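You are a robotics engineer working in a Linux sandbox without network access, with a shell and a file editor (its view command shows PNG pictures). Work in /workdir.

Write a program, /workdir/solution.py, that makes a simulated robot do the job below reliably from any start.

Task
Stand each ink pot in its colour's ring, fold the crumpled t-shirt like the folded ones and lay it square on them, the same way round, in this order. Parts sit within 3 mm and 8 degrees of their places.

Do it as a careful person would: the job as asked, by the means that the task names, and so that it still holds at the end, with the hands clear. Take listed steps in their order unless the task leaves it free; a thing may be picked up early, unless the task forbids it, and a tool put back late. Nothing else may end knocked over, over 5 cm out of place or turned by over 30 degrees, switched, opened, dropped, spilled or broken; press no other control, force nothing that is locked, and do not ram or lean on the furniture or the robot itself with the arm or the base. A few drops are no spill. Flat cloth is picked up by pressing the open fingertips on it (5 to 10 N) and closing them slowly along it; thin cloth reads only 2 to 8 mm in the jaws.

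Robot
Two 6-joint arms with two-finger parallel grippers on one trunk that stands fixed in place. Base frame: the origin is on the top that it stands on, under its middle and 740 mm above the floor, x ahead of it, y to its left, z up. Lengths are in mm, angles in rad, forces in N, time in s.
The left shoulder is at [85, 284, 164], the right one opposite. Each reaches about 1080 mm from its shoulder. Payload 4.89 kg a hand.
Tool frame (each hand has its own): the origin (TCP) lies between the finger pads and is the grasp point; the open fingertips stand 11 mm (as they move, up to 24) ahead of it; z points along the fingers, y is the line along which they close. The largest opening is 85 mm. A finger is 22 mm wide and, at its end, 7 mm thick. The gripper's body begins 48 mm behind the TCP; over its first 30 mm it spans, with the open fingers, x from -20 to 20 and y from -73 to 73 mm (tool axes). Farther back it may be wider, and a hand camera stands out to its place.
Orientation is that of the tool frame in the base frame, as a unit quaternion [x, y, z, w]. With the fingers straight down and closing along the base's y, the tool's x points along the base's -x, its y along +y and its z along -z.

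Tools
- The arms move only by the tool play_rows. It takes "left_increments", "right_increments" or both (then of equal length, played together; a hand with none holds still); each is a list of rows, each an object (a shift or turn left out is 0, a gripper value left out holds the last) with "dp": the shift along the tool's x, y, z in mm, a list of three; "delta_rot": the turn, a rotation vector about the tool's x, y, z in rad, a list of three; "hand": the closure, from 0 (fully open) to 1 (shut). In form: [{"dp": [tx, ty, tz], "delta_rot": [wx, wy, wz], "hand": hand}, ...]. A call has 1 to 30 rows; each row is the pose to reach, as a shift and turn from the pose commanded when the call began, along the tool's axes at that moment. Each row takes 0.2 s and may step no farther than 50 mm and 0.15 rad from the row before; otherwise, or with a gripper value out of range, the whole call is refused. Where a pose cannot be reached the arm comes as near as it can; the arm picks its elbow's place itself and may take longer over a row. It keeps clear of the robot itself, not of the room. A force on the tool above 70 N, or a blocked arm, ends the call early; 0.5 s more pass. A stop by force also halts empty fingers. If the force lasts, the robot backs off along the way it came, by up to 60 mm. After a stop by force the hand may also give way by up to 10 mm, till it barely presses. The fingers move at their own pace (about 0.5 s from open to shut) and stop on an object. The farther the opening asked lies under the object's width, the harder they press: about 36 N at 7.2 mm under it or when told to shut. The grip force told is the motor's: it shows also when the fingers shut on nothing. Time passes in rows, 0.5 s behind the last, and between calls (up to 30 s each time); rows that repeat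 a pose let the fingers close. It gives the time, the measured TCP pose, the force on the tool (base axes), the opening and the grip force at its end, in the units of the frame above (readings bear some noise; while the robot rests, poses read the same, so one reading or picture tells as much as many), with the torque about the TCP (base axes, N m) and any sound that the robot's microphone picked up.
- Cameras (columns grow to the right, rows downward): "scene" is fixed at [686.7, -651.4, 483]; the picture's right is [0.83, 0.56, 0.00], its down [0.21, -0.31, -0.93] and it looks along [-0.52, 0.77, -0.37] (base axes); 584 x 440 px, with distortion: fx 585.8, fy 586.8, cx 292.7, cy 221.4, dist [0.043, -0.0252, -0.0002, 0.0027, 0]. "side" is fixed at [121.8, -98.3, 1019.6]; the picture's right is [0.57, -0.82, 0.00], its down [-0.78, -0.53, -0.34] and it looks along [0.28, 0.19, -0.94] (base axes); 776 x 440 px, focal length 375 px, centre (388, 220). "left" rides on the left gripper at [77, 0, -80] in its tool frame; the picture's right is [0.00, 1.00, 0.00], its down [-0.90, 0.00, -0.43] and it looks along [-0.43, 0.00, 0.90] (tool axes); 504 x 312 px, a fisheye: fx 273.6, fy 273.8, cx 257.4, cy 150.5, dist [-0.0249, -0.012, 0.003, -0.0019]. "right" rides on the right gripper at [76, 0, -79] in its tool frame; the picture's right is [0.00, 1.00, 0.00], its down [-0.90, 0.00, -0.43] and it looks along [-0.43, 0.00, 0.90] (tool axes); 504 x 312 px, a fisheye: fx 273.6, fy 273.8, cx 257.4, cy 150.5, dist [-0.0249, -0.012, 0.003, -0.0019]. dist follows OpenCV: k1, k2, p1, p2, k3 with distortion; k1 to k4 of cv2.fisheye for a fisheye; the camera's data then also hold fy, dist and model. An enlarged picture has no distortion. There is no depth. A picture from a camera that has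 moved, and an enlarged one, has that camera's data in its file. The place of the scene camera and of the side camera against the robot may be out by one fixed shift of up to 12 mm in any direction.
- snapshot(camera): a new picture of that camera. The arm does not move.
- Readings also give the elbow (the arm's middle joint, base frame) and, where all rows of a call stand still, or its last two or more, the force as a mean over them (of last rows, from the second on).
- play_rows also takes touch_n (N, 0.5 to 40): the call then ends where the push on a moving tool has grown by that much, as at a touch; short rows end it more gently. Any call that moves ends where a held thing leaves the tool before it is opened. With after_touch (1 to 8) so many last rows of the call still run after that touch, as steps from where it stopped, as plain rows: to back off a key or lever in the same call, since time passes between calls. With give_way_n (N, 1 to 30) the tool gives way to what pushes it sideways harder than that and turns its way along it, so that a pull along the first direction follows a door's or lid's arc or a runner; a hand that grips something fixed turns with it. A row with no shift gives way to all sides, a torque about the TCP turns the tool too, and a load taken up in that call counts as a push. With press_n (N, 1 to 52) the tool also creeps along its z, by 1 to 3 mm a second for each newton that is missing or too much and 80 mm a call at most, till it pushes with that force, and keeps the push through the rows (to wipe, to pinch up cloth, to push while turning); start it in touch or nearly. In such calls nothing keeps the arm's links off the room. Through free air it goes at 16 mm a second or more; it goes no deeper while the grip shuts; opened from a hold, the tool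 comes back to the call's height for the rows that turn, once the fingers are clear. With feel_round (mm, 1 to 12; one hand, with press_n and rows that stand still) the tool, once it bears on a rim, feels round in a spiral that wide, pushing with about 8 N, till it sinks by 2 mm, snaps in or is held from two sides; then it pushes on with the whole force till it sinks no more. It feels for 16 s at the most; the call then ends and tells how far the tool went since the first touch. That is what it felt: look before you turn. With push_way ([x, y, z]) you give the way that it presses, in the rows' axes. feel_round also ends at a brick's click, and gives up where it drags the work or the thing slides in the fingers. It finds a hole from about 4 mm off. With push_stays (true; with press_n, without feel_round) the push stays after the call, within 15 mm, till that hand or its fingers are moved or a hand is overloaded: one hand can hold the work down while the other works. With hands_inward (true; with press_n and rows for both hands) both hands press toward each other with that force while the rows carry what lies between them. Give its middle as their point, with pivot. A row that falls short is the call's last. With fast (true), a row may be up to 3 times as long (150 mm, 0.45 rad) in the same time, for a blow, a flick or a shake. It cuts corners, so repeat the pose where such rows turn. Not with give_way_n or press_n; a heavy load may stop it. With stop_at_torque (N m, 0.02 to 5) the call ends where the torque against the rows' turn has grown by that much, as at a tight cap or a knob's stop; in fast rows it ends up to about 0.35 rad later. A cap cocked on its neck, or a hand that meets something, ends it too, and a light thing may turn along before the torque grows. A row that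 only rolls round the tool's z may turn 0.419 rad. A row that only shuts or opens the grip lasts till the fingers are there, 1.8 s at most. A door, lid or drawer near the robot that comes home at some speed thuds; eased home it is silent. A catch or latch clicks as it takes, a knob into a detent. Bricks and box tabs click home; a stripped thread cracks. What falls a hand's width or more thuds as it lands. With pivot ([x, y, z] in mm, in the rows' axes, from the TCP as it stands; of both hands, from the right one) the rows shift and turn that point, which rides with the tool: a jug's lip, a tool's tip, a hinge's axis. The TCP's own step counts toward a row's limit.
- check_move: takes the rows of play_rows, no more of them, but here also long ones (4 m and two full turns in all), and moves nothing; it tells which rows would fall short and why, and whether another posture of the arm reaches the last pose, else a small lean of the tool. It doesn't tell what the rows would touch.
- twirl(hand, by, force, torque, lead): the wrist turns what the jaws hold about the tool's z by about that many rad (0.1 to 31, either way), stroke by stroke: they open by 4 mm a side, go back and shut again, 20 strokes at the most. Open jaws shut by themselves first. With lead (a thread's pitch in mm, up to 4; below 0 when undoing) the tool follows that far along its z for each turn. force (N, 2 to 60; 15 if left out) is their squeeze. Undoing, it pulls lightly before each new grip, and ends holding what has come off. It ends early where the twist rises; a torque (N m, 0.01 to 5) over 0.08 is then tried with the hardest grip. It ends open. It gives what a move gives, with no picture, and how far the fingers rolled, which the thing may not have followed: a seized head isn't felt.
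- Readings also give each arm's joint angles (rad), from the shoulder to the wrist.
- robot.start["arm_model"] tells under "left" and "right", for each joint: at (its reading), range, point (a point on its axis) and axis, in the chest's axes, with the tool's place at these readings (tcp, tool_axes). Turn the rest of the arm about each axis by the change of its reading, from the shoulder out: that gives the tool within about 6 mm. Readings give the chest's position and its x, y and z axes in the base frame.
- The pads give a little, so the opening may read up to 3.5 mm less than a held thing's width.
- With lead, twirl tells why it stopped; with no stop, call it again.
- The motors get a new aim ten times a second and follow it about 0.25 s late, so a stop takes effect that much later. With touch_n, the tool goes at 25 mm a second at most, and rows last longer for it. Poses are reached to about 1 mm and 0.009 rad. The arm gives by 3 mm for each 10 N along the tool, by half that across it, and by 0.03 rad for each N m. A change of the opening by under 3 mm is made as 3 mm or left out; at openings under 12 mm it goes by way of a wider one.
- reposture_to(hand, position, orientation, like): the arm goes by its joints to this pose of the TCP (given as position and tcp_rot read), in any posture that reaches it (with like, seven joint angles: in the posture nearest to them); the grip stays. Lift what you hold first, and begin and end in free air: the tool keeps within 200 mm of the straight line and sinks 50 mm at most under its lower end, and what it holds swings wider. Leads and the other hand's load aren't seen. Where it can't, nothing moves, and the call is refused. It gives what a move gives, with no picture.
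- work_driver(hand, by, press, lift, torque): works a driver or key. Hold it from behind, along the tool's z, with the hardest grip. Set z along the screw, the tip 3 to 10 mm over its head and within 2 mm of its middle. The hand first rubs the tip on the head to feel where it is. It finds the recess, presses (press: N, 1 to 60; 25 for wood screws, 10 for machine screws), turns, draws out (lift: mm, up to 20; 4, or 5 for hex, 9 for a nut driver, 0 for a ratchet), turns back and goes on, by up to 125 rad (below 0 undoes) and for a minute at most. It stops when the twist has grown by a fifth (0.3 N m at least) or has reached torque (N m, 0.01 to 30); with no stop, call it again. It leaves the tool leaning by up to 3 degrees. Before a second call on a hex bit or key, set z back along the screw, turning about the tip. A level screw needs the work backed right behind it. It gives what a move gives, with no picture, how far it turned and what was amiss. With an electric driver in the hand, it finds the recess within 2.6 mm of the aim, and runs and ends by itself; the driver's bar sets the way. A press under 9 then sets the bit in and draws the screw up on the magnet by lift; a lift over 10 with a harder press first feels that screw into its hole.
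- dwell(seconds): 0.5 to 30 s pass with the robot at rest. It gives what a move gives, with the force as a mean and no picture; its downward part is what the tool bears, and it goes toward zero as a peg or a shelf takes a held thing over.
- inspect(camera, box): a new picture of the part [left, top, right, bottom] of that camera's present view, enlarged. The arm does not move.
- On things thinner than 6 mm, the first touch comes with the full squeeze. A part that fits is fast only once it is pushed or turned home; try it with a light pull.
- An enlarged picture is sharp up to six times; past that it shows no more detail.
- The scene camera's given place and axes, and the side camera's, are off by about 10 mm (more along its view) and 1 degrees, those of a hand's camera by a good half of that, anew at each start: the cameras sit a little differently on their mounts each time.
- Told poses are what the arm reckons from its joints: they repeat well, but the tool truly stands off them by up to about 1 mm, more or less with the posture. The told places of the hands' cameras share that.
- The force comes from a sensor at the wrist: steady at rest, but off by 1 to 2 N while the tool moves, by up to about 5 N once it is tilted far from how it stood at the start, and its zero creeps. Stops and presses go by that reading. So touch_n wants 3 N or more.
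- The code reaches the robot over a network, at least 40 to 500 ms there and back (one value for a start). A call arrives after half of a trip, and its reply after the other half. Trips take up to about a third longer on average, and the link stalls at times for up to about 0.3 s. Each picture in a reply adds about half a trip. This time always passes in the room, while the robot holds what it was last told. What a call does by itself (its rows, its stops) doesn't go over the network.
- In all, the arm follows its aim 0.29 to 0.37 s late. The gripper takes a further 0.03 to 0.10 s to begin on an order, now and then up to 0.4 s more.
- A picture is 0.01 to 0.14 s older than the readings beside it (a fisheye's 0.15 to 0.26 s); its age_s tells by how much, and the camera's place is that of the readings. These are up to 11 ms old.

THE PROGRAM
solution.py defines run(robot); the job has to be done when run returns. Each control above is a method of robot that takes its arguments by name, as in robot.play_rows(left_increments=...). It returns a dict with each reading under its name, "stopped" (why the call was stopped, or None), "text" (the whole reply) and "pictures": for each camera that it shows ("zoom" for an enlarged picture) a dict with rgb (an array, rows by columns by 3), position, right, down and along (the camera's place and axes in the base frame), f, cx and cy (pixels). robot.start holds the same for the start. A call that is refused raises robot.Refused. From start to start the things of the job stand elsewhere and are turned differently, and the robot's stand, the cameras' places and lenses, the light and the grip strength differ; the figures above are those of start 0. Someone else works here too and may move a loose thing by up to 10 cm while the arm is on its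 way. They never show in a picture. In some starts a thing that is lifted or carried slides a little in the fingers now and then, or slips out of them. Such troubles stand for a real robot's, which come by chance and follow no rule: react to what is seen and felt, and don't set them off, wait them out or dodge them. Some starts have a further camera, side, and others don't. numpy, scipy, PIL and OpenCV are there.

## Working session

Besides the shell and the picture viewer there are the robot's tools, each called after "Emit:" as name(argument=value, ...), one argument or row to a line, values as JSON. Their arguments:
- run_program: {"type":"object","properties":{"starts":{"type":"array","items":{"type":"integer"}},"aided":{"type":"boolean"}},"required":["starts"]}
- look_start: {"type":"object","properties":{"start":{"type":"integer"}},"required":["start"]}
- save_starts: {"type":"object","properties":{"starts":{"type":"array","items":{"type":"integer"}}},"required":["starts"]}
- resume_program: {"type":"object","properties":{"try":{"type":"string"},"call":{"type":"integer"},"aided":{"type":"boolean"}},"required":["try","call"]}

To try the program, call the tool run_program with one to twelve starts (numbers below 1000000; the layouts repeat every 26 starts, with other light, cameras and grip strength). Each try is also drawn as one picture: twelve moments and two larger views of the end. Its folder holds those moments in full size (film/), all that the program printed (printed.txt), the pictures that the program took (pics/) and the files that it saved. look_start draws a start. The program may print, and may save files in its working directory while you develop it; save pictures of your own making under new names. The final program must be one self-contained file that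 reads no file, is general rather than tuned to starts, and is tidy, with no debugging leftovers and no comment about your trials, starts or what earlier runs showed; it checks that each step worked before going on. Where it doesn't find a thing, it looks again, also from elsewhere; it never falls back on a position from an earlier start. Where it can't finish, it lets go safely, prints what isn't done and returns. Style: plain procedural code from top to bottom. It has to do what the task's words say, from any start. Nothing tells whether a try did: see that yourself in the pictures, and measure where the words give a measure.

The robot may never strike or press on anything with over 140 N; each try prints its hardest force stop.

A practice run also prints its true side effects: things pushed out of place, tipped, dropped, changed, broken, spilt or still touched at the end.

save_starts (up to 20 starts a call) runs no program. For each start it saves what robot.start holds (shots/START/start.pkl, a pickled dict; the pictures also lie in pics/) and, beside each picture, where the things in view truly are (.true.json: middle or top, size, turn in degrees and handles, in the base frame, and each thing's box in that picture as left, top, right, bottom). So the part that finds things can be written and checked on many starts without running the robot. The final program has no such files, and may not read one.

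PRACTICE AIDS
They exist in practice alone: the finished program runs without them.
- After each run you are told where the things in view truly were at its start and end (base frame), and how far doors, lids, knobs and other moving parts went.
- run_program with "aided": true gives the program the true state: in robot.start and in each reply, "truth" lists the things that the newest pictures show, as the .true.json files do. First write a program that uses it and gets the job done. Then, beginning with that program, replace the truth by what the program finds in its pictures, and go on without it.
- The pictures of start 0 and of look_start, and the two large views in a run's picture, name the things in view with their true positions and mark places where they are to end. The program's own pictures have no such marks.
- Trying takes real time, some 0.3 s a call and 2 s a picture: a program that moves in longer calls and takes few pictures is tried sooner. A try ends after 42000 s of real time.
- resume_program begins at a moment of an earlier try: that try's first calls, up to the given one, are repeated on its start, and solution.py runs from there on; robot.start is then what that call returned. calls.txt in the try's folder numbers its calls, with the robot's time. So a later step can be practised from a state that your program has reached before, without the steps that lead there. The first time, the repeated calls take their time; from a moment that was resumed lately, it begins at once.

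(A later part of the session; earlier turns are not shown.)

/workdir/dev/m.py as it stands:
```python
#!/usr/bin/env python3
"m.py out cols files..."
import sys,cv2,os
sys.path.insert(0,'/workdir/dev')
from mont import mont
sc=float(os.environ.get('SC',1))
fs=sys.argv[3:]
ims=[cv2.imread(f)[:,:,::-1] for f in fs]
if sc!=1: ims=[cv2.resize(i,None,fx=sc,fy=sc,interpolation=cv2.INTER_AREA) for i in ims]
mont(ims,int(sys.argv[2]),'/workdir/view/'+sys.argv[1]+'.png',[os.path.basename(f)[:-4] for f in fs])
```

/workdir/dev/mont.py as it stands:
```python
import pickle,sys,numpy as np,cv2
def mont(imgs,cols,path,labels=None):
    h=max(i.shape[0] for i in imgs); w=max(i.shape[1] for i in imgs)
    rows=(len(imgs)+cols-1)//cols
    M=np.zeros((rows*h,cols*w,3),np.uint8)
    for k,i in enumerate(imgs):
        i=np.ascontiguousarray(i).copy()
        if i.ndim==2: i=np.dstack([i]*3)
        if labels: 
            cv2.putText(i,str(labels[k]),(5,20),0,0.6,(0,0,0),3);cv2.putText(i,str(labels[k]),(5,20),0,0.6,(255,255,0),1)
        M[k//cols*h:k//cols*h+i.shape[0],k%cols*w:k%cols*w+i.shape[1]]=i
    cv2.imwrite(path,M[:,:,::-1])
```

Emit:
run_program(
  starts=[109,100,107,113,104,111,117,101,102,108,112,114],
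  aided=true,
)

```text
start 109: the program ran to its end; ended at 356 s after 137 calls; force stops 0; side effects: none; picture: runs/037_start109/film.png
truly, at the start (base frame, mm): red ink pot middle [252.0, -57.0, 25.0], turned 11.0 degrees; orange ink pot middle [484.0, -25.0, 25.0], turned -135.0 degrees; green ink pot middle [374.0, -8.0, 25.0], turned 110.0 degrees; teal ink pot middle [410.0, -102.0, 25.0], turned 11.0 degrees; black ink pot middle [133.0, -18.0, 25.0], turned -158.0 degrees; crumpled cream t-shirt middle [310.0, 234.0, 21.0], its own corners (two of the hem, then the upper outer ends) [[350.0, 222.0, 3.0], [364.0, 241.0, 2.0], [311.0, 330.0, 1.0], [405.0, 136.0, 2.0]], the middle of its top edge [305.0, 186.0, 1.0], 28% lying open; ink pot rack middle [327.0, -225.0, 10.0], turned 90.0 degrees
truly, at the end (base frame, mm): red ink pot middle [436.0, -224.0, 30.0], turned -9.0 degrees; orange ink pot middle [381.0, -226.0, 30.0], turned -145.0 degrees; green ink pot middle [328.0, -226.0, 30.0], turned 90.0 degrees; teal ink pot middle [274.0, -226.0, 30.0], turned 10.0 degrees; black ink pot middle [220.0, -226.0, 30.0], turned 162.0 degrees; crumpled cream t-shirt middle [324.0, 569.0, 57.0], its own corners (two of the hem, then the upper outer ends) [[220.0, 490.0, 55.0], [231.0, 668.0, 44.0], [319.0, 647.0, 59.0], [316.0, 513.0, 52.0]], the middle of its top edge [215.0, 566.0, 45.0], 28% lying open; folded cream t-shirt middle [312.0, 565.0, 31.0], turned 91.0 degrees; folded cream t-shirt middle [302.0, 561.0, 10.0], turned 89.0 degrees
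Done: the ink pots stand in their rings, and the t-shirt lies folded on the pile.

start 100: the program ran to its end; ended at 267 s after 107 calls; force stops 0; side effects: none; picture: runs/037_start100/film.png
truly, at the start (base frame, mm): red ink pot middle [289.0, 50.0, 25.0], turned 164.0 degrees; orange ink pot middle [211.0, 23.0, 25.0], turned 107.0 degrees; green ink pot middle [389.0, 7.0, 25.0], turned 22.0 degrees; teal ink pot middle [271.0, -13.0, 25.0], turned 104.0 degrees; black ink pot middle [110.0, -52.0, 25.0], turned -119.0 degrees; crumpled cream t-shirt middle [276.0, 185.0, 21.0], its own corners (two of the hem, then the upper outer ends) [[315.0, 170.0, 2.0], [331.0, 189.0, 2.0], [282.0, 281.0, 1.0], [365.0, 81.0, 2.0]], the middle of its top edge [268.0, 137.0, 1.0], 28% lying open; ink pot rack middle [277.0, -175.0, 10.0], turned 90.0 degrees
truly, at the end (base frame, mm): red ink pot middle [385.0, -177.0, 30.0], turned 174.0 degrees; orange ink pot middle [331.0, -177.0, 30.0], turned 47.0 degrees; green ink pot middle [277.0, -177.0, 30.0], turned 32.0 degrees; teal ink pot middle [222.0, -177.0, 30.0], turned 95.0 degrees; black ink pot middle [169.0, -178.0, 30.0], turned -138.0 degrees; crumpled cream t-shirt middle [245.0, 162.0, 6.0], its own corners (two of the hem, then the upper outer ends) [[140.0, -64.0, 2.0], [10.0, 178.0, 7.0], [243.0, 338.0, 7.0], [379.0, 74.0, 1.0]], the middle of its top edge [419.0, 254.0, 2.0], 87% lying open
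Stopped: the arms have no room to get where they have to. Not done: fold the t-shirt and lay it on the pile.

start 107: the program ran to its end; ended at 314 s after 139 calls; force stops 0; side effects: none; picture: runs/037_start107/film.png
truly, at the start (base frame, mm): red ink pot middle [134.0, -288.0, 25.0], turned 131.0 degrees; orange ink pot middle [215.0, -76.0, 25.0], turned -28.0 degrees; green ink pot middle [212.0, -233.0, 25.0], turned 115.0 degrees; teal ink pot middle [407.0, -151.0, 25.0], turned -24.0 degrees; black ink pot middle [262.0, -157.0, 25.0], turned 43.0 degrees; crumpled cream t-shirt middle [311.0, 59.0, 21.0], its own corners (two of the hem, then the upper outer ends) [[350.0, 45.0, 3.0], [366.0, 63.0, 2.0], [316.0, 155.0, 1.0], [401.0, -44.0, 2.0]], the middle of its top edge [303.0, 10.0, 1.0], 29% lying open; ink pot rack middle [327.0, -325.0, 10.0], turned 90.0 degrees
truly, at the end (base frame, mm): red ink pot middle [435.0, -325.0, 30.0], turned 31.0 degrees; orange ink pot middle [381.0, -326.0, 30.0], turned -87.0 degrees; green ink pot middle [327.0, -326.0, 30.0], turned 115.0 degrees; teal ink pot middle [273.0, -325.0, 30.0], turned -43.0 degrees; black ink pot middle [218.0, -325.0, 30.0], turned 73.0 degrees; crumpled cream t-shirt middle [333.0, 46.0, 6.0], its own corners (two of the hem, then the upper outer ends) [[188.0, 236.0, 2.0], [391.0, 250.0, 13.0], [422.0, -38.0, 16.0], [178.0, -45.0, 1.0]], the middle of its top edge [381.0, -148.0, 2.0], 71% lying open; ink pot rack middle [327.0, -325.0, 10.0], turned 90.0 degrees
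Stopped: a side of the t-shirt could not be folded in. Not done: fold the t-shirt and lay it on the pile.

start 113: the program ran to its end; ended at 48 s after 19 calls; force stops 0; side effects: pressed on wally- with the arm or base; picture: runs/037_start113/film.png
truly, at the start (base frame, mm): red ink pot middle [373.0, 37.0, 25.0], turned 105.0 degrees; orange ink pot middle [162.0, 128.0, 25.0], turned -120.0 degrees; green ink pot middle [309.0, -90.0, 25.0], turned -115.0 degrees; teal ink pot middle [435.0, -20.0, 25.0], turned -130.0 degrees; black ink pot middle [291.0, -23.0, 25.0], turned -70.0 degrees; crumpled cream t-shirt middle [471.0, 140.0, 21.0], its own corners (two of the hem, then the upper outer ends) [[492.0, 104.0, 2.0], [515.0, 108.0, 2.0], [537.0, 210.0, 1.0], [474.0, 4.0, 1.0]], the middle of its top edge [434.0, 108.0, 1.0], 28% lying open; folded cream t-shirt middle [761.0, 462.0, 31.0], turned 46.0 degrees; folded cream t-shirt middle [751.0, 466.0, 10.0], turned 44.0 degrees
truly, at the end (base frame, mm): red ink pot middle [373.0, 37.0, 25.0], turned 105.0 degrees; orange ink pot middle [162.0, 128.0, 25.0], turned -120.0 degrees; green ink pot middle [309.0, -90.0, 25.0], turned -115.0 degrees; teal ink pot middle [435.0, -20.0, 25.0], turned -130.0 degrees; black ink pot middle [291.0, -23.0, 25.0], turned -70.0 degrees; crumpled cream t-shirt middle [471.0, 140.0, 21.0], its own corners (two of the hem, then the upper outer ends) [[492.0, 104.0, 2.0], [515.0, 108.0, 2.0], [537.0, 210.0, 1.0], [474.0, 4.0, 1.0]], the middle of its top edge [434.0, 108.0, 1.0], 28% lying open
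Stopped: the rack, the t-shirt or the pile was not found. Not done: stand the ink pots in their rings; fold the t-shirt and lay it on the pile.

start 104: the program ran to its end; ended at 389 s after 136 calls; force stops 0; side effects: none; picture: runs/037_start104/film.png
truly, at the start (base frame, mm): red ink pot middle [502.0, -12.0, 25.0], turned -88.0 degrees; orange ink pot middle [257.0, -74.0, 25.0], turned 173.0 degrees; green ink pot middle [318.0, -2.0, 25.0], turned 147.0 degrees; teal ink pot middle [393.0, 12.0, 25.0], turned -10.0 degrees; black ink pot middle [357.0, -82.0, 25.0], turned 174.0 degrees; crumpled cream t-shirt middle [307.0, 216.0, 21.0], its own corners (two of the hem, then the upper outer ends) [[347.0, 204.0, 2.0], [361.0, 223.0, 2.0], [309.0, 313.0, 1.0], [400.0, 116.0, 2.0]], the middle of its top edge [301.0, 168.0, 1.0], 29% lying open; ink pot rack middle [377.0, -175.0, 10.0], turned 90.0 degrees
truly, at the end (base frame, mm): red ink pot middle [483.0, -175.0, 30.0], turned -98.0 degrees; orange ink pot middle [430.0, -176.0, 30.0], turned 153.0 degrees; green ink pot middle [376.0, -176.0, 30.0], turned 127.0 degrees; teal ink pot middle [322.0, -175.0, 30.0], turned -20.0 degrees; black ink pot middle [269.0, -175.0, 30.0], turned -166.0 degrees; crumpled cream t-shirt middle [370.0, 618.0, 56.0], its own corners (two of the hem, then the upper outer ends) [[289.0, 558.0, 47.0], [277.0, 711.0, 44.0], [368.0, 634.0, 54.0], [342.0, 551.0, 55.0]], the middle of its top edge [251.0, 629.0, 43.0], 29% lying open; folded cream t-shirt middle [362.0, 615.0, 31.0], turned 91.0 degrees; folded cream t-shirt middle [352.0, 611.0, 10.0], turned 89.0 degrees
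Done: the ink pots stand in their rings, and the t-shirt lies folded on the pile.

start 111: the program ran to its end; ended at 362 s after 156 calls; force stops 0; side effects: none; picture: runs/037_start111/film.png
truly, at the start (base frame, mm): red ink pot middle [236.0, 15.0, 25.0], turned -72.0 degrees; orange ink pot middle [377.0, -78.0, 25.0], turned -154.0 degrees; green ink pot middle [533.0, -23.0, 25.0], turned -6.0 degrees; teal ink pot middle [305.0, -16.0, 25.0], turned -16.0 degrees; black ink pot middle [149.0, -69.0, 25.0], turned 75.0 degrees; crumpled cream t-shirt middle [348.0, 258.0, 21.0], its own corners (two of the hem, then the upper outer ends) [[383.0, 234.0, 2.0], [403.0, 249.0, 2.0], [376.0, 350.0, 1.0], [411.0, 136.0, 2.0]], the middle of its top edge [329.0, 212.0, 1.0], 29% lying open; ink pot rack middle [377.0, -175.0, 10.0], turned 90.0 degrees; folded cream t-shirt middle [362.0, 615.0, 31.0], turned 91.0 degrees
truly, at the end (base frame, mm): red ink pot middle [483.0, -175.0, 30.0], turned -101.0 degrees; orange ink pot middle [429.0, -174.0, 30.0], turned -164.0 degrees; green ink pot middle [375.0, -174.0, 30.0], turned -6.0 degrees; teal ink pot middle [321.0, -175.0, 30.0], turned -36.0 degrees; black ink pot middle [267.0, -176.0, 30.0], turned 166.0 degrees; crumpled cream t-shirt middle [356.0, 160.0, 9.0], its own corners (two of the hem, then the upper outer ends) [[437.0, -51.0, 2.0], [244.0, -47.0, 15.0], [330.0, 238.0, 27.0], [438.0, 248.0, 17.0]], the middle of its top edge [401.0, 351.0, 2.0], 54% lying open
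Stopped: a side of the t-shirt could not be folded in. Not done: fold the t-shirt and lay it on the pile.

start 117: the program ran to its end; ended at 368 s after 138 calls; force stops 0; side effects: none; picture: runs/037_start117/film.png
truly, at the start (base frame, mm): red ink pot middle [143.0, -169.0, 25.0], turned -156.0 degrees; orange ink pot middle [531.0, 29.0, 25.0], turned 55.0 degrees; green ink pot middle [239.0, -42.0, 25.0], turned 99.0 degrees; teal ink pot middle [396.0, -72.0, 25.0], turned -2.0 degrees; black ink pot middle [284.0, 21.0, 25.0], turned -180.0 degrees; crumpled cream t-shirt middle [403.0, 206.0, 21.0], its own corners (two of the hem, then the upper outer ends) [[442.0, 191.0, 2.0], [458.0, 209.0, 2.0], [410.0, 302.0, 1.0], [491.0, 101.0, 2.0]], the middle of its top edge [394.0, 158.0, 1.0], 28% lying open; ink pot rack middle [377.0, -175.0, 10.0], turned 90.0 degrees
truly, at the end (base frame, mm): red ink pot middle [486.0, -174.0, 30.0], turned 175.0 degrees; orange ink pot middle [432.0, -175.0, 30.0], turned -64.0 degrees; green ink pot middle [378.0, -175.0, 30.0], turned 69.0 degrees; teal ink pot middle [324.0, -175.0, 30.0], turned -11.0 degrees; black ink pot middle [270.0, -175.0, 30.0], turned -159.0 degrees; crumpled cream t-shirt middle [370.0, 614.0, 57.0], its own corners (two of the hem, then the upper outer ends) [[286.0, 564.0, 48.0], [285.0, 668.0, 50.0], [339.0, 632.0, 54.0], [311.0, 541.0, 56.0]], the middle of its top edge [255.0, 641.0, 43.0], 27% lying open; folded cream t-shirt middle [362.0, 615.0, 31.0], turned 91.0 degrees; folded cream t-shirt middle [352.0, 611.0, 10.0], turned 89.0 degrees
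Done: the ink pots stand in their rings, and the t-shirt lies folded on the pile.

start 101: the program ran to its end; ended at 341 s after 132 calls; force stops 0; side effects: none; picture: runs/037_start101/film.png
truly, at the start (base frame, mm): red ink pot middle [96.0, -189.0, 25.0], turned -91.0 degrees; orange ink pot middle [386.0, -39.0, 25.0], turned -147.0 degrees; green ink pot middle [269.0, -68.0, 25.0], turned 96.0 degrees; teal ink pot middle [498.0, -120.0, 25.0], turned 30.0 degrees; black ink pot middle [407.0, -167.0, 25.0], turned 174.0 degrees; crumpled cream t-shirt middle [381.0, 141.0, 21.0], its own corners (two of the hem, then the upper outer ends) [[419.0, 124.0, 2.0], [436.0, 142.0, 2.0], [394.0, 237.0, 1.0], [463.0, 31.0, 2.0]], the middle of its top edge [370.0, 94.0, 1.0], 28% lying open; ink pot rack middle [377.0, -275.0, 10.0], turned 90.0 degrees
truly, at the end (base frame, mm): red ink pot middle [484.0, -275.0, 30.0], turned -132.0 degrees; orange ink pot middle [431.0, -274.0, 30.0], turned -156.0 degrees; green ink pot middle [377.0, -274.0, 30.0], turned 76.0 degrees; teal ink pot middle [324.0, -274.0, 30.0], turned 29.0 degrees; black ink pot middle [269.0, -275.0, 30.0], turned 173.0 degrees; crumpled cream t-shirt middle [373.0, 513.0, 56.0], its own corners (two of the hem, then the upper outer ends) [[289.0, 473.0, 48.0], [279.0, 616.0, 49.0], [349.0, 555.0, 51.0], [336.0, 453.0, 60.0]], the middle of its top edge [260.0, 511.0, 43.0], 28% lying open; folded cream t-shirt middle [362.0, 515.0, 31.0], turned 91.0 degrees; folded cream t-shirt middle [352.0, 511.0, 10.0], turned 89.0 degrees; ink pot rack middle [377.0, -275.0, 10.0], turned 90.0 degrees
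Done: the ink pots stand in their rings, and the t-shirt lies folded on the pile.

start 102: the program ran to its end; ended at 354 s after 136 calls; force stops 0; side effects: none; picture: runs/037_start102/film.png
truly, at the start (base frame, mm): red ink pot middle [378.0, -41.0, 25.0], turned -122.0 degrees; orange ink pot middle [95.0, -91.0, 25.0], turned 86.0 degrees; green ink pot middle [467.0, -44.0, 25.0], turned 85.0 degrees; teal ink pot middle [190.0, 4.0, 25.0], turned -124.0 degrees; black ink pot middle [255.0, -17.0, 25.0], turned -103.0 degrees; crumpled cream t-shirt middle [345.0, 210.0, 21.0], its own corners (two of the hem, then the upper outer ends) [[376.0, 182.0, 2.0], [397.0, 194.0, 2.0], [384.0, 297.0, 1.0], [392.0, 81.0, 2.0]], the middle of its top edge [320.0, 167.0, 1.0], 28% lying open; ink pot rack middle [327.0, -225.0, 10.0], turned 90.0 degrees
truly, at the end (base frame, mm): red ink pot middle [434.0, -225.0, 30.0], turned -134.0 degrees; orange ink pot middle [382.0, -226.0, 30.0], turned 36.0 degrees; green ink pot middle [327.0, -226.0, 30.0], turned 75.0 degrees; teal ink pot middle [273.0, -225.0, 30.0], turned -164.0 degrees; black ink pot middle [219.0, -226.0, 30.0], turned -102.0 degrees; crumpled cream t-shirt middle [321.0, 570.0, 56.0], its own corners (two of the hem, then the upper outer ends) [[232.0, 534.0, 48.0], [234.0, 667.0, 45.0], [300.0, 648.0, 58.0], [327.0, 536.0, 50.0]], the middle of its top edge [207.0, 565.0, 43.0], 29% lying open; folded cream t-shirt middle [312.0, 565.0, 31.0], turned 91.0 degrees; folded cream t-shirt middle [302.0, 561.0, 10.0], turned 89.0 degrees
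Stopped: the folded t-shirt does not lie square on the pile. Not done: fold the t-shirt and lay it on the pile.

start 108: the program ran to its end; ended at 514 s after 300 calls; force stops 0; side effects: none; picture: runs/037_start108/film.png
truly, at the start (base frame, mm): red ink pot middle [277.0, 27.0, 25.0], turned -24.0 degrees; orange ink pot middle [411.0, -36.0, 25.0], turned -102.0 degrees; green ink pot middle [517.0, 131.0, 25.0], turned -178.0 degrees; teal ink pot middle [155.0, 35.0, 25.0], turned -175.0 degrees; black ink pot middle [533.0, -105.0, 25.0], turned 37.0 degrees; crumpled cream t-shirt middle [376.0, 238.0, 21.0], its own corners (two of the hem, then the upper outer ends) [[418.0, 236.0, 2.0], [427.0, 259.0, 2.0], [352.0, 331.0, 1.0], [493.0, 167.0, 2.0]], the middle of its top edge [383.0, 190.0, 1.0], 29% lying open; ink pot rack middle [377.0, -175.0, 10.0], turned 90.0 degrees; folded cream t-shirt middle [362.0, 615.0, 31.0], turned 91.0 degrees
truly, at the end (base frame, mm): red ink pot middle [485.0, -174.0, 30.0], turned -60.0 degrees; orange ink pot middle [393.0, 10.0, 16.0], turned -79.0 degrees; green ink pot middle [377.0, -173.0, 30.0], turned -149.0 degrees; teal ink pot middle [324.0, -173.0, 30.0], turned 133.0 degrees; black ink pot middle [271.0, -174.0, 30.0], turned 49.0 degrees; crumpled cream t-shirt middle [376.0, 238.0, 21.0], its own corners (two of the hem, then the upper outer ends) [[418.0, 236.0, 2.0], [427.0, 259.0, 2.0], [352.0, 331.0, 1.0], [493.0, 167.0, 2.0]], the middle of its top edge [383.0, 190.0, 1.0], 29% lying open; folded cream t-shirt middle [362.0, 615.0, 31.0], turned 91.0 degrees; folded cream t-shirt middle [352.0, 611.0, 10.0], turned 89.0 degrees; ink pot rack middle [378.0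, -174.0, 10.0], turned 90.0 degrees
Stopped: 1 of the ink pots could not be stood in their rings. Not done: stand the ink pots in their rings; fold the t-shirt and lay it on the pile.

start 112: the program ran to its end; ended at 453 s after 256 calls; force stops 0; side effects: none; picture: runs/037_start112/film.png
truly, at the start (base frame, mm): red ink pot middle [405.0, -16.0, 25.0], turned -23.0 degrees; orange ink pot middle [158.0, -113.0, 25.0], turned -178.0 degrees; green ink pot middle [417.0, -95.0, 25.0], turned 125.0 degrees; teal ink pot middle [509.0, -17.0, 25.0], turned 164.0 degrees; black ink pot middle [304.0, -36.0, 25.0], turned -127.0 degrees; crumpled cream t-shirt middle [341.0, 282.0, 21.0], its own corners (two of the hem, then the upper outer ends) [[382.0, 277.0, 2.0], [393.0, 299.0, 2.0], [324.0, 377.0, 1.0], [452.0, 202.0, 1.0]], the middle of its top edge [344.0, 233.0, 1.0], 28% lying open; ink pot rack middle [377.0, -175.0, 10.0], turned 90.0 degrees
truly, at the end (base frame, mm): red ink pot middle [487.0, -176.0, 30.0], turned 34.0 degrees; orange ink pot middle [432.0, -176.0, 30.0], turned 142.0 degrees; green ink pot middle [378.0, -176.0, 30.0], turned 118.0 degrees; teal ink pot middle [325.0, -175.0, 30.0], turned 163.0 degrees; black ink pot middle [270.0, -176.0, 30.0], turned -95.0 degrees; crumpled cream t-shirt middle [341.0, 282.0, 21.0], its own corners (two of the hem, then the upper outer ends) [[382.0, 277.0, 2.0], [393.0, 299.0, 2.0], [324.0, 377.0, 1.0], [452.0, 202.0, 1.0]], the middle of its top edge [344.0, 233.0, 1.0], 28% lying open; folded cream t-shirt middle [362.0, 615.0, 31.0], turned 91.0 degrees; folded cream t-shirt middle [352.0, 611.0, 10.0], turned 89.0 degrees; ink pot rack middle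 [378.0, -175.0, 10.0], turned 90.0 degrees

start 114: the program ran to its end; ended at 559 s after 300 calls; force stops 0; side effects: none; picture: runs/037_start114/film.png
truly, at the start (base frame, mm): red ink pot middle [452.0, -99.0, 25.0], turned 85.0 degrees; orange ink pot middle [168.0, 41.0, 25.0], turned 127.0 degrees; green ink pot middle [475.0, -8.0, 25.0], turned -24.0 degrees; teal ink pot middle [187.0, -106.0, 25.0], turned -178.0 degrees; black ink pot middle [280.0, 87.0, 25.0], turned -77.0 degrees; crumpled cream t-shirt middle [283.0, 226.0, 21.0], its own corners (two of the hem, then the upper outer ends) [[321.0, 209.0, 2.0], [338.0, 226.0, 2.0], [296.0, 322.0, 1.0], [364.0, 116.0, 2.0]], the middle of its top edge [271.0, 179.0, 1.0], 28% lying open; ink pot rack middle [377.0, -175.0, 10.0], turned 90.0 degrees; folded cream t-shirt middle [362.0, 615.0, 31.0], turned 91.0 degrees; folded cream t-shirt middle [352.0, 611.0, 10.0], turned 89.0 degrees
truly, at the end (base frame, mm): red ink pot middle [485.0, -175.0, 30.0], turned 37.0 degrees; orange ink pot middle [431.0, -176.0, 30.0], turned 82.0 degrees; green ink pot middle [377.0, -175.0, 30.0], turned -13.0 degrees; teal ink pot middle [323.0, -175.0, 30.0], turned -136.0 degrees; black ink pot middle [269.0, -175.0, 30.0], turned -88.0 degrees; crumpled cream t-shirt middle [283.0, 226.0, 21.0], its own corners (two of the hem, then the upper outer ends) [[321.0, 209.0, 2.0], [338.0, 226.0, 2.0], [296.0, 322.0, 1.0], [364.0, 116.0, 2.0]], the middle of its top edge [271.0, 179.0, 1.0], 28% lying open; folded cream t-shirt middle [362.0, 615.0, 31.0], turned 91.0 degrees; folded cream t-shirt middle [352.0, 611.0, 10.0], turned 89.0 degrees; ink pot rack middle [377.0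, -175.0, 10.0], turned 90.0 degrees
```

```bash
cd /workdir; export OMP_NUM_THREADS=1; for s in 109 104 117 101 102; do ls runs/037_start$s/my | grep -i "end" | grep -v pkl | tr '\n' ' '; echo; done; SC=0.6 python3 dev/m.py a 5 $(for s in 109 104 117 101 102; do ls runs/037_start$s/my/*_end.png | head -1; done) $(for s in 109 104 117 101 102; do ls runs/037_start$s/my/*_endside.png; done); python3 -c "
from PIL import Image; print(Image.open('/workdir/view/a.png').size)"
```

```text
040_end.png 040_end_o.jpg 041_endside.png 
041_end.png 041_end_o.jpg 042_endside.png 
041_end.png 041_end_o.jpg 042_endside.png 
041_end.png 041_end_o.jpg 042_endside.png 
040_end.png 040_end_o.jpg 041_endside.png 
(1510, 604)
```

View /workdir/view/a.png

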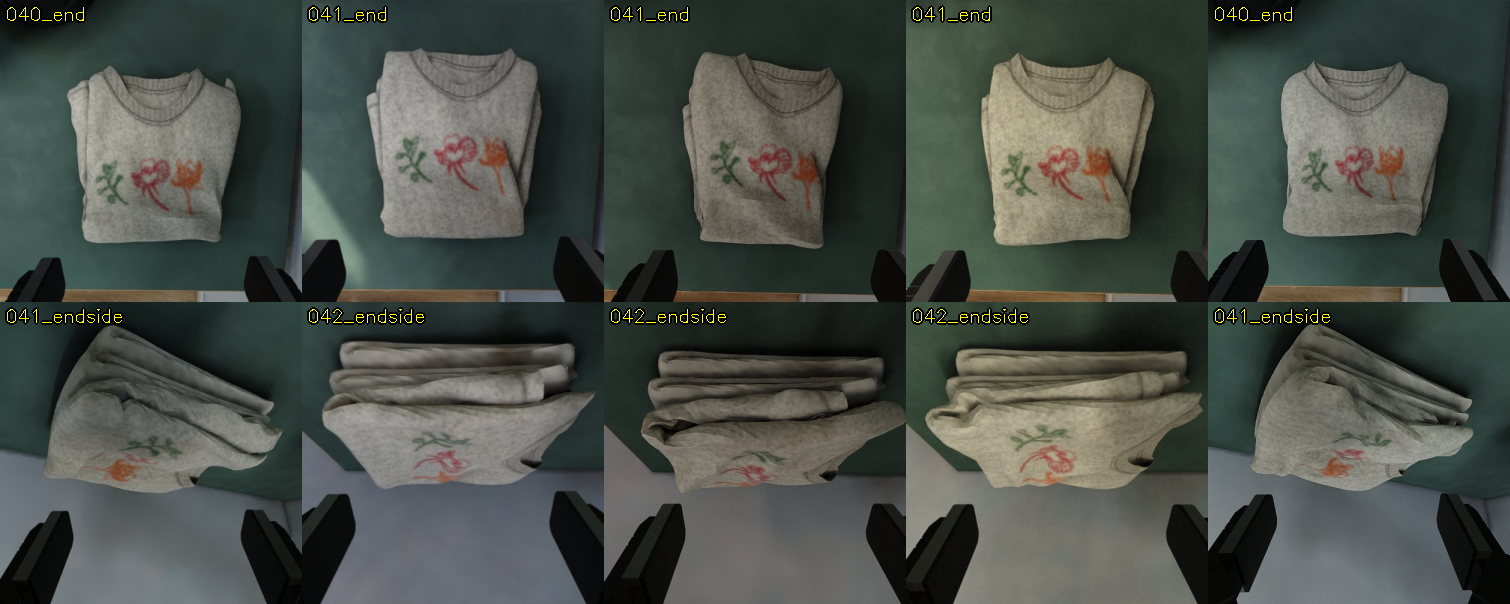

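```bash
cd /workdir; for s in 107 111 100; do echo "=== $s"; sed -n '/_pile call/,$p' runs/037_start$s/log.txt | grep -v "round\|travel room\|   frame\|in ring\|KEPT\|TRUTH" | grep -v "^  #" | cut -c1-250; done
```

```text
=== 107
  pic my/027_pile call 76
look left 0.0 [367.2, 100.0]
pile [311.4, 466.7, 0.9] [217.2, 182.3] scoops [-1.0, 8.6] votes x10 -21.5
  pic my/028_heap call 78
look left 0.0 [420.3, 100.0]
BEST [452.5, [310.0, 35.0, -90.0]] of 266
BEST [205.0, [355.0, 20.0, 0.0]] of 923
plan 34.1 {'left': [[311, 163, 24, 0, 0], [475, 223, 36, 0, 0]], 'right': [[376, -51, 24, 0, 0], [475, -183, 36, 0, 0]]}
  pic my/029_heap call 80
   moved? 0.0 of 9065.2
  pic my/031_swung call 88
look left 2.4 [903.9, 100.0]
plan 77.4 {'left': [[240, 158, 26, 0, 10], [447, 230, 38, 0, 0]], 'right': [[231, -96, 24, 0, 0], [180, 218, 37, -17, 28]]}
  pic my/032_swung call 91
   moved? 0.0 of 9434.2
  pic my/033_flat call 99
look left 3.2 [1351.4, 100.0]
frame [319.8, -157.9, -88.9] hem -416.2 tips [[-1.3, 48.6], [1.3, -49.6]] edges [[-149.5, 125.0], [-190.5, 189.2], [-161.5, 167.0], [-162.6, 163.0], [-160.9, 155.7]]
   flat? hem -416.2 edges [[-161.0, -161.6, -162.1, -162.7, -163.3, -162.4, -161.5], [157.2, 159.6, 162.0, 162.9, 163.8, 164.7, 167.1]] printed 0.0
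holds [[-395.0, 156.2], [-110.0, 189.5]]
plan 0.0 {'left': [[454, 240, 24, 0, 0], [378, 238, 38, 0, 0]], 'right': [[493, -44, 24, 0, 0], [352, -47, 38, 0, 0]]}
  pic my/034_side call 101
   moved? 0.0 of 7992.0
  pic my/035_side call 107
look left 2.3 [1080.5, 100.0]
frame [329.9, -157.0, -85.0] hem -432.0 tips [[3.0, 50.2], [-2.5, -48.4]] edges [[-125.6, 92.5], [-185.8, 98.5], [-147.1, 110.5], [-141.1, 119.2], [-131.5, 106.2]]
holds [[-399.0, 111.3], [-110.0, 100.2]]
plan 0.0 {'left': [[408, 250, 24, 0, 0], [388, 249, 38, 0, 0]], 'right': [[433, -38, 24, 0, 0], [414, -39, 38, 0, 0]]}
  pic my/036_side call 109
   moved? 0.0 of 8154.0
  pic my/037_side call 117
look left 2.0 [1050.9, 100.0]
frame [353.0, -156.0, -81.7] hem -437.8 tips [[4.1, 50.2], [-4.1, -48.7]] edges [[-115.4, 90.4], [-180.3, 94.4], [-137.8, 114.0], [-125.2, 123.6], [-112.8, 113.5]]
holds [[-382.1, 117.6], [-110.0, 93.9]]
plan 0.0 {'left': [[410, 238, 24, 0, 0], [391, 236, 38, 0, 0]], 'right': [[449, -31, 24, 0, 0], [430, -34, 38, 0, 0]]}
  pic my/038_side call 119
   moved? 0.0 of 7886.2
  pic my/039_side call 127
look left 1.8 [1075.3, 100.0]
frame [357.4, -154.3, -81.7] hem -436.5 tips [[5.1, 49.0], [-5.1, -49.0]] edges [[-115.3, 90.9], [-184.0, 98.2], [-140.9, 117.5], [-129.1, 127.1], [-116.0, 123.7]]
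holds [[-383.8, 123.3], [-110.0, 100.0]]
plan 0.0 {'left': [[414, 242, 24, 0, 0], [394, 239, 38, 0, 0]], 'right': [[453, -29, 24, 0, 0], [434, -32, 38, 0, 0]]}
  pic my/040_side call 129
   moved? 0.0 of 8055.0
  pic my/041_side call 137
look left 1.9 [1069.2, 100.0]
frame [386.4, -154.8, -78.8] hem -437.5 tips [[2.9, 48.5], [-3.0, -47.8]] edges [[-121.0, 87.9], [-186.7, 93.5], [-144.4, 109.5], [-136.3, 115.8], [-127.9, 113.0]]
GAVE UP a side of the t-shirt could not be folded in
=== 111
  pic my/031_pile call 86
look left 0.0 [369.6, 100.0]
pile [363.5, 615.1, 0.9] [217.4, 181.3] scoops [-0.9, 9.6] votes x10 -22.6
  pic my/032_heap call 88
look left 0.0 [427.8, 100.0]
BEST [446.0, [340.0, 155.0, 80.0]] of 509
BEST [205.2, [385.0, 110.0, 10.0]] of 1563
plan 17.9 {'left': [[371, 357, 24, 0, 0], [468, 331, 36, 0, 0]], 'right': [[380, 131, 24, 0, 0], [538, -69, 36, 0, 0]]}
  pic my/033_heap call 90
   moved? 0.0 of 9004.5
  pic my/035_swung call 98
look left 2.4 [959.9, 100.0]
plan 97.4 {'left': [[236, 224, 27, -4, 30], [175, -14, 40, -10, 2]], 'right': [[266, -33, 26, -1, 10], [441, -61, 38, 0, 0]]}
  pic my/036_swung call 100
   moved? 0.0 of 4488.8
  pic my/037_flat call 107
look left 2.2 [1420.9, 99.5]
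frame [398.9, 373.3, 76.7] hem -440.8 tips [[0.6, 51.1], [-0.5, -53.6]] edges [[-141.5, 134.3], [-187.9, 194.8], [-163.2, 168.3], [-159.9, 163.9], [-158.6, 154.7]]
   flat? hem -440.8 edges [[-161.8, -159.3, -158.6, -159.4, -160.8, -162.6, -163.3], [152.1, 155.8, 158.6, 162.6, 165.2, 166.3, 167.4]] printed 0.0
holds [[-422.2, 149.8], [-110.0, 198.9]]
plan 93.3 {'right': [[168, -10, 26, 2, 10], [231, -25, 40, 2, 10]], 'left': [[196, 292, 25, -5, 40], [350, 268, 40, -1, 10]]}
  pic my/038_side call 110
   moved? 0.0 of 2794.5
  pic my/039_side call 116
look left 1.9 [935.2, 100.0]
frame [396.9, 369.5, 72.4] hem -435.5 tips [[-5.2, 51.8], [5.5, -54.0]] edges [[-179.3, 76.9], [-198.9, 75.8], [-182.0, 73.2], [-185.1, 72.9], [-6.0, 70.3]]
holds [[-370.0, 9.1], [-110.0, 198.2]]
plan 0.0 {'right': [[392, -17, 24, 0, 0], [374, -11, 38, 0, 0]], 'left': [[539, 209, 24, 0, 0], [388, 257, 38, 0, 0]]}
  pic my/040_side call 118
   moved? 0.0 of 6144.8
  pic my/041_side call 124
look left 1.7 [791.3, 100.0]
frame [403.1, 366.2, 76.7] hem -442.1 tips [[-0.3, 50.3], [0.0, -54.4]] edges [[-91.4, 78.5], [-88.2, 83.9], [-77.3, 90.5], [-86.0, 97.8], [-130.1, 101.0]]
holds [[-391.3, 130.2], [-110.0, 88.3]]
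plan 0.0 {'right': [[427, -41, 24, 0, 0], [401, -35, 38, 0, 0]], 'left': [[488, 233, 24, 0, 0], [469, 238, 38, 0, 0]]}
  pic my/042_side call 126
   moved? 0.0 of 8010.0
  pic my/043_side call 134
look left 1.9 [801.6, 100.0]
frame [403.2, 366.1, 76.9] hem -441.0 tips [[0.4, 49.6], [-0.4, -55.2]] edges [[-92.4, 77.9], [-87.4, 83.3], [-78.9, 91.1], [-92.4, 99.0], [-125.8, 101.9]]
holds [[-400.4, 126.8], [-110.0, 86.8]]
plan 0.0 {'right': [[422, -49, 24, 0, 0], [403, -45, 38, 0, 0]], 'left': [[488, 233, 24, 0, 0], [469, 238, 38, 0, 0]]}
  pic my/044_side call 136
   moved? 0.0 of 8041.5
  pic my/045_side call 144
look left 1.9 [809.6, 100.0]
frame [403.9, 366.5, 77.2] hem -441.2 tips [[0.9, 49.5], [-0.9, -55.2]] edges [[-92.7, 78.3], [-87.7, 83.8], [-78.5, 92.1], [-93.8, 100.5], [-124.9, 103.5]]
holds [[-401.3, 125.9], [-110.0, 87.6]]
plan 0.0 {'right': [[425, -50, 25, 0, 0], [406, -45, 38, 0, 0]], 'left': [[489, 234, 25, 0, 0], [470, 239, 38, 0, 0]]}
  pic my/046_side call 146
   moved? 0.0 of 8147.2
  pic my/047_side call 154
look left 1.9 [814.3, 100.0]
frame [402.7, 367.2, 77.5] hem -441.8 tips [[0.7, 49.6], [-0.7, -55.3]] edges [[-92.1, 77.9], [-88.3, 83.5], [-78.7, 93.1], [-93.8, 101.3], [-125.3, 104.8]]
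GAVE UP a side of the t-shirt could not be folded in
=== 100
  pic my/025_pile call 73
look left 0.0 [365.7, 100.0]
pile [262.0, 615.5, 1.8] [217.8, 181.2] scoops [-1.5, 10.1] votes x10 -24.0
  pic my/026_heap call 75
look left 0.0 [420.9, 100.0]
BEST [1694.0, [250.0, 170.0, 30.0]] of 10
BEST [286.1, [310.0, 125.0, 0.0]] of 328
plan 56.0 {'left': [[282, 289, 27, -18, -7], [430, 328, 36, 0, 0]], 'right': [[338, 72, 24, 0, 0], [430, -78, 36, 0, 0]]}
  pic my/027_heap call 77
   moved? 0.0 of 7438.5
  pic my/029_swung call 85
look left 2.7 [903.3, 100.0]
plan 159.9 {'left': [[193, 265, 27, -12, 28], [26, 180, 39, -31, 26]], 'right': [[205, 2, 24, 0, 0], [159, -50, 40, -22, 9]]}
  pic my/030_swung call 88
   moved? 0.0 of 4410.0
  pic my/031_flat call 96
look left 0.5 [1300.4, 98.9]
frame [433.0, 241.6, 24.6] hem -402.7 tips [[1.7, 44.9], [-0.9, -54.9]] edges [[-142.4, 140.7], [-190.8, 193.6], [-162.1, 163.9], [-157.6, 159.7], [-150.9, 153.7]]
   flat? hem -402.7 edges [[-156.8, -158.4, -158.7, -159.8, -160.8, -161.1, -164.0], [154.0, 156.4, 158.2, 159.8, 161.5, 163.2, 182.4]] printed 0.0
plan 307.8 {'left': [[19, 179, 25, -30, 27], [26, 180, 39, -31, 26]], 'right': [[136, -57, 26, -5, 9], [159, -50, 40, -22, 9]]}
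  pic my/032_flat call 98
   moved? 0.0 of 2889.0
  pic my/033_flat call 105
look left 0.5 [1337.7, 99.1]
frame [433.4, 262.6, 27.9] hem -416.2 tips [[0.3, 50.0], [-0.3, -52.4]] edges [[-141.8, 138.7], [-188.6, 190.5], [-161.2, 164.9], [-157.3, 158.3], [-153.6, 151.1]]
   flat? hem -416.2 edges [[-155.9, -155.2, -157.2, -158.6, -159.2, -160.6, -161.3], [151.4, 154.2, 156.8, 158.8, 160.8, 162.9, 164.9]] printed 0.0
holds [[-403.2, 149.3], [-110.0, 189.9]]
plan 505.6 {'left': [[6, 190, 27, 17, 9], [55, 130, 37, -28, 17]], 'right': [[261, 371, 27, -17, -9], [331, 239, 40, -24, 4]]}
      why left 11 {'wall0': [8, 0, [6.0, 190.0, 27.0]]}
      why left 46 {'wall0': [-1, 35, [154.0, 101.0, 144.0]]}
GAVE UP the arms have no room to get where they have to
```

```bash
cd /workdir; export OMP_NUM_THREADS=1; SC=0.47 python3 dev/m.py a 5 $(ls runs/037_start107/my/*_o.jpg | grep "flat\|side" | head -10) $(ls runs/037_start111/my/*_o.jpg | grep "flat\|side" | head -10)
```

```text
(no output)
```

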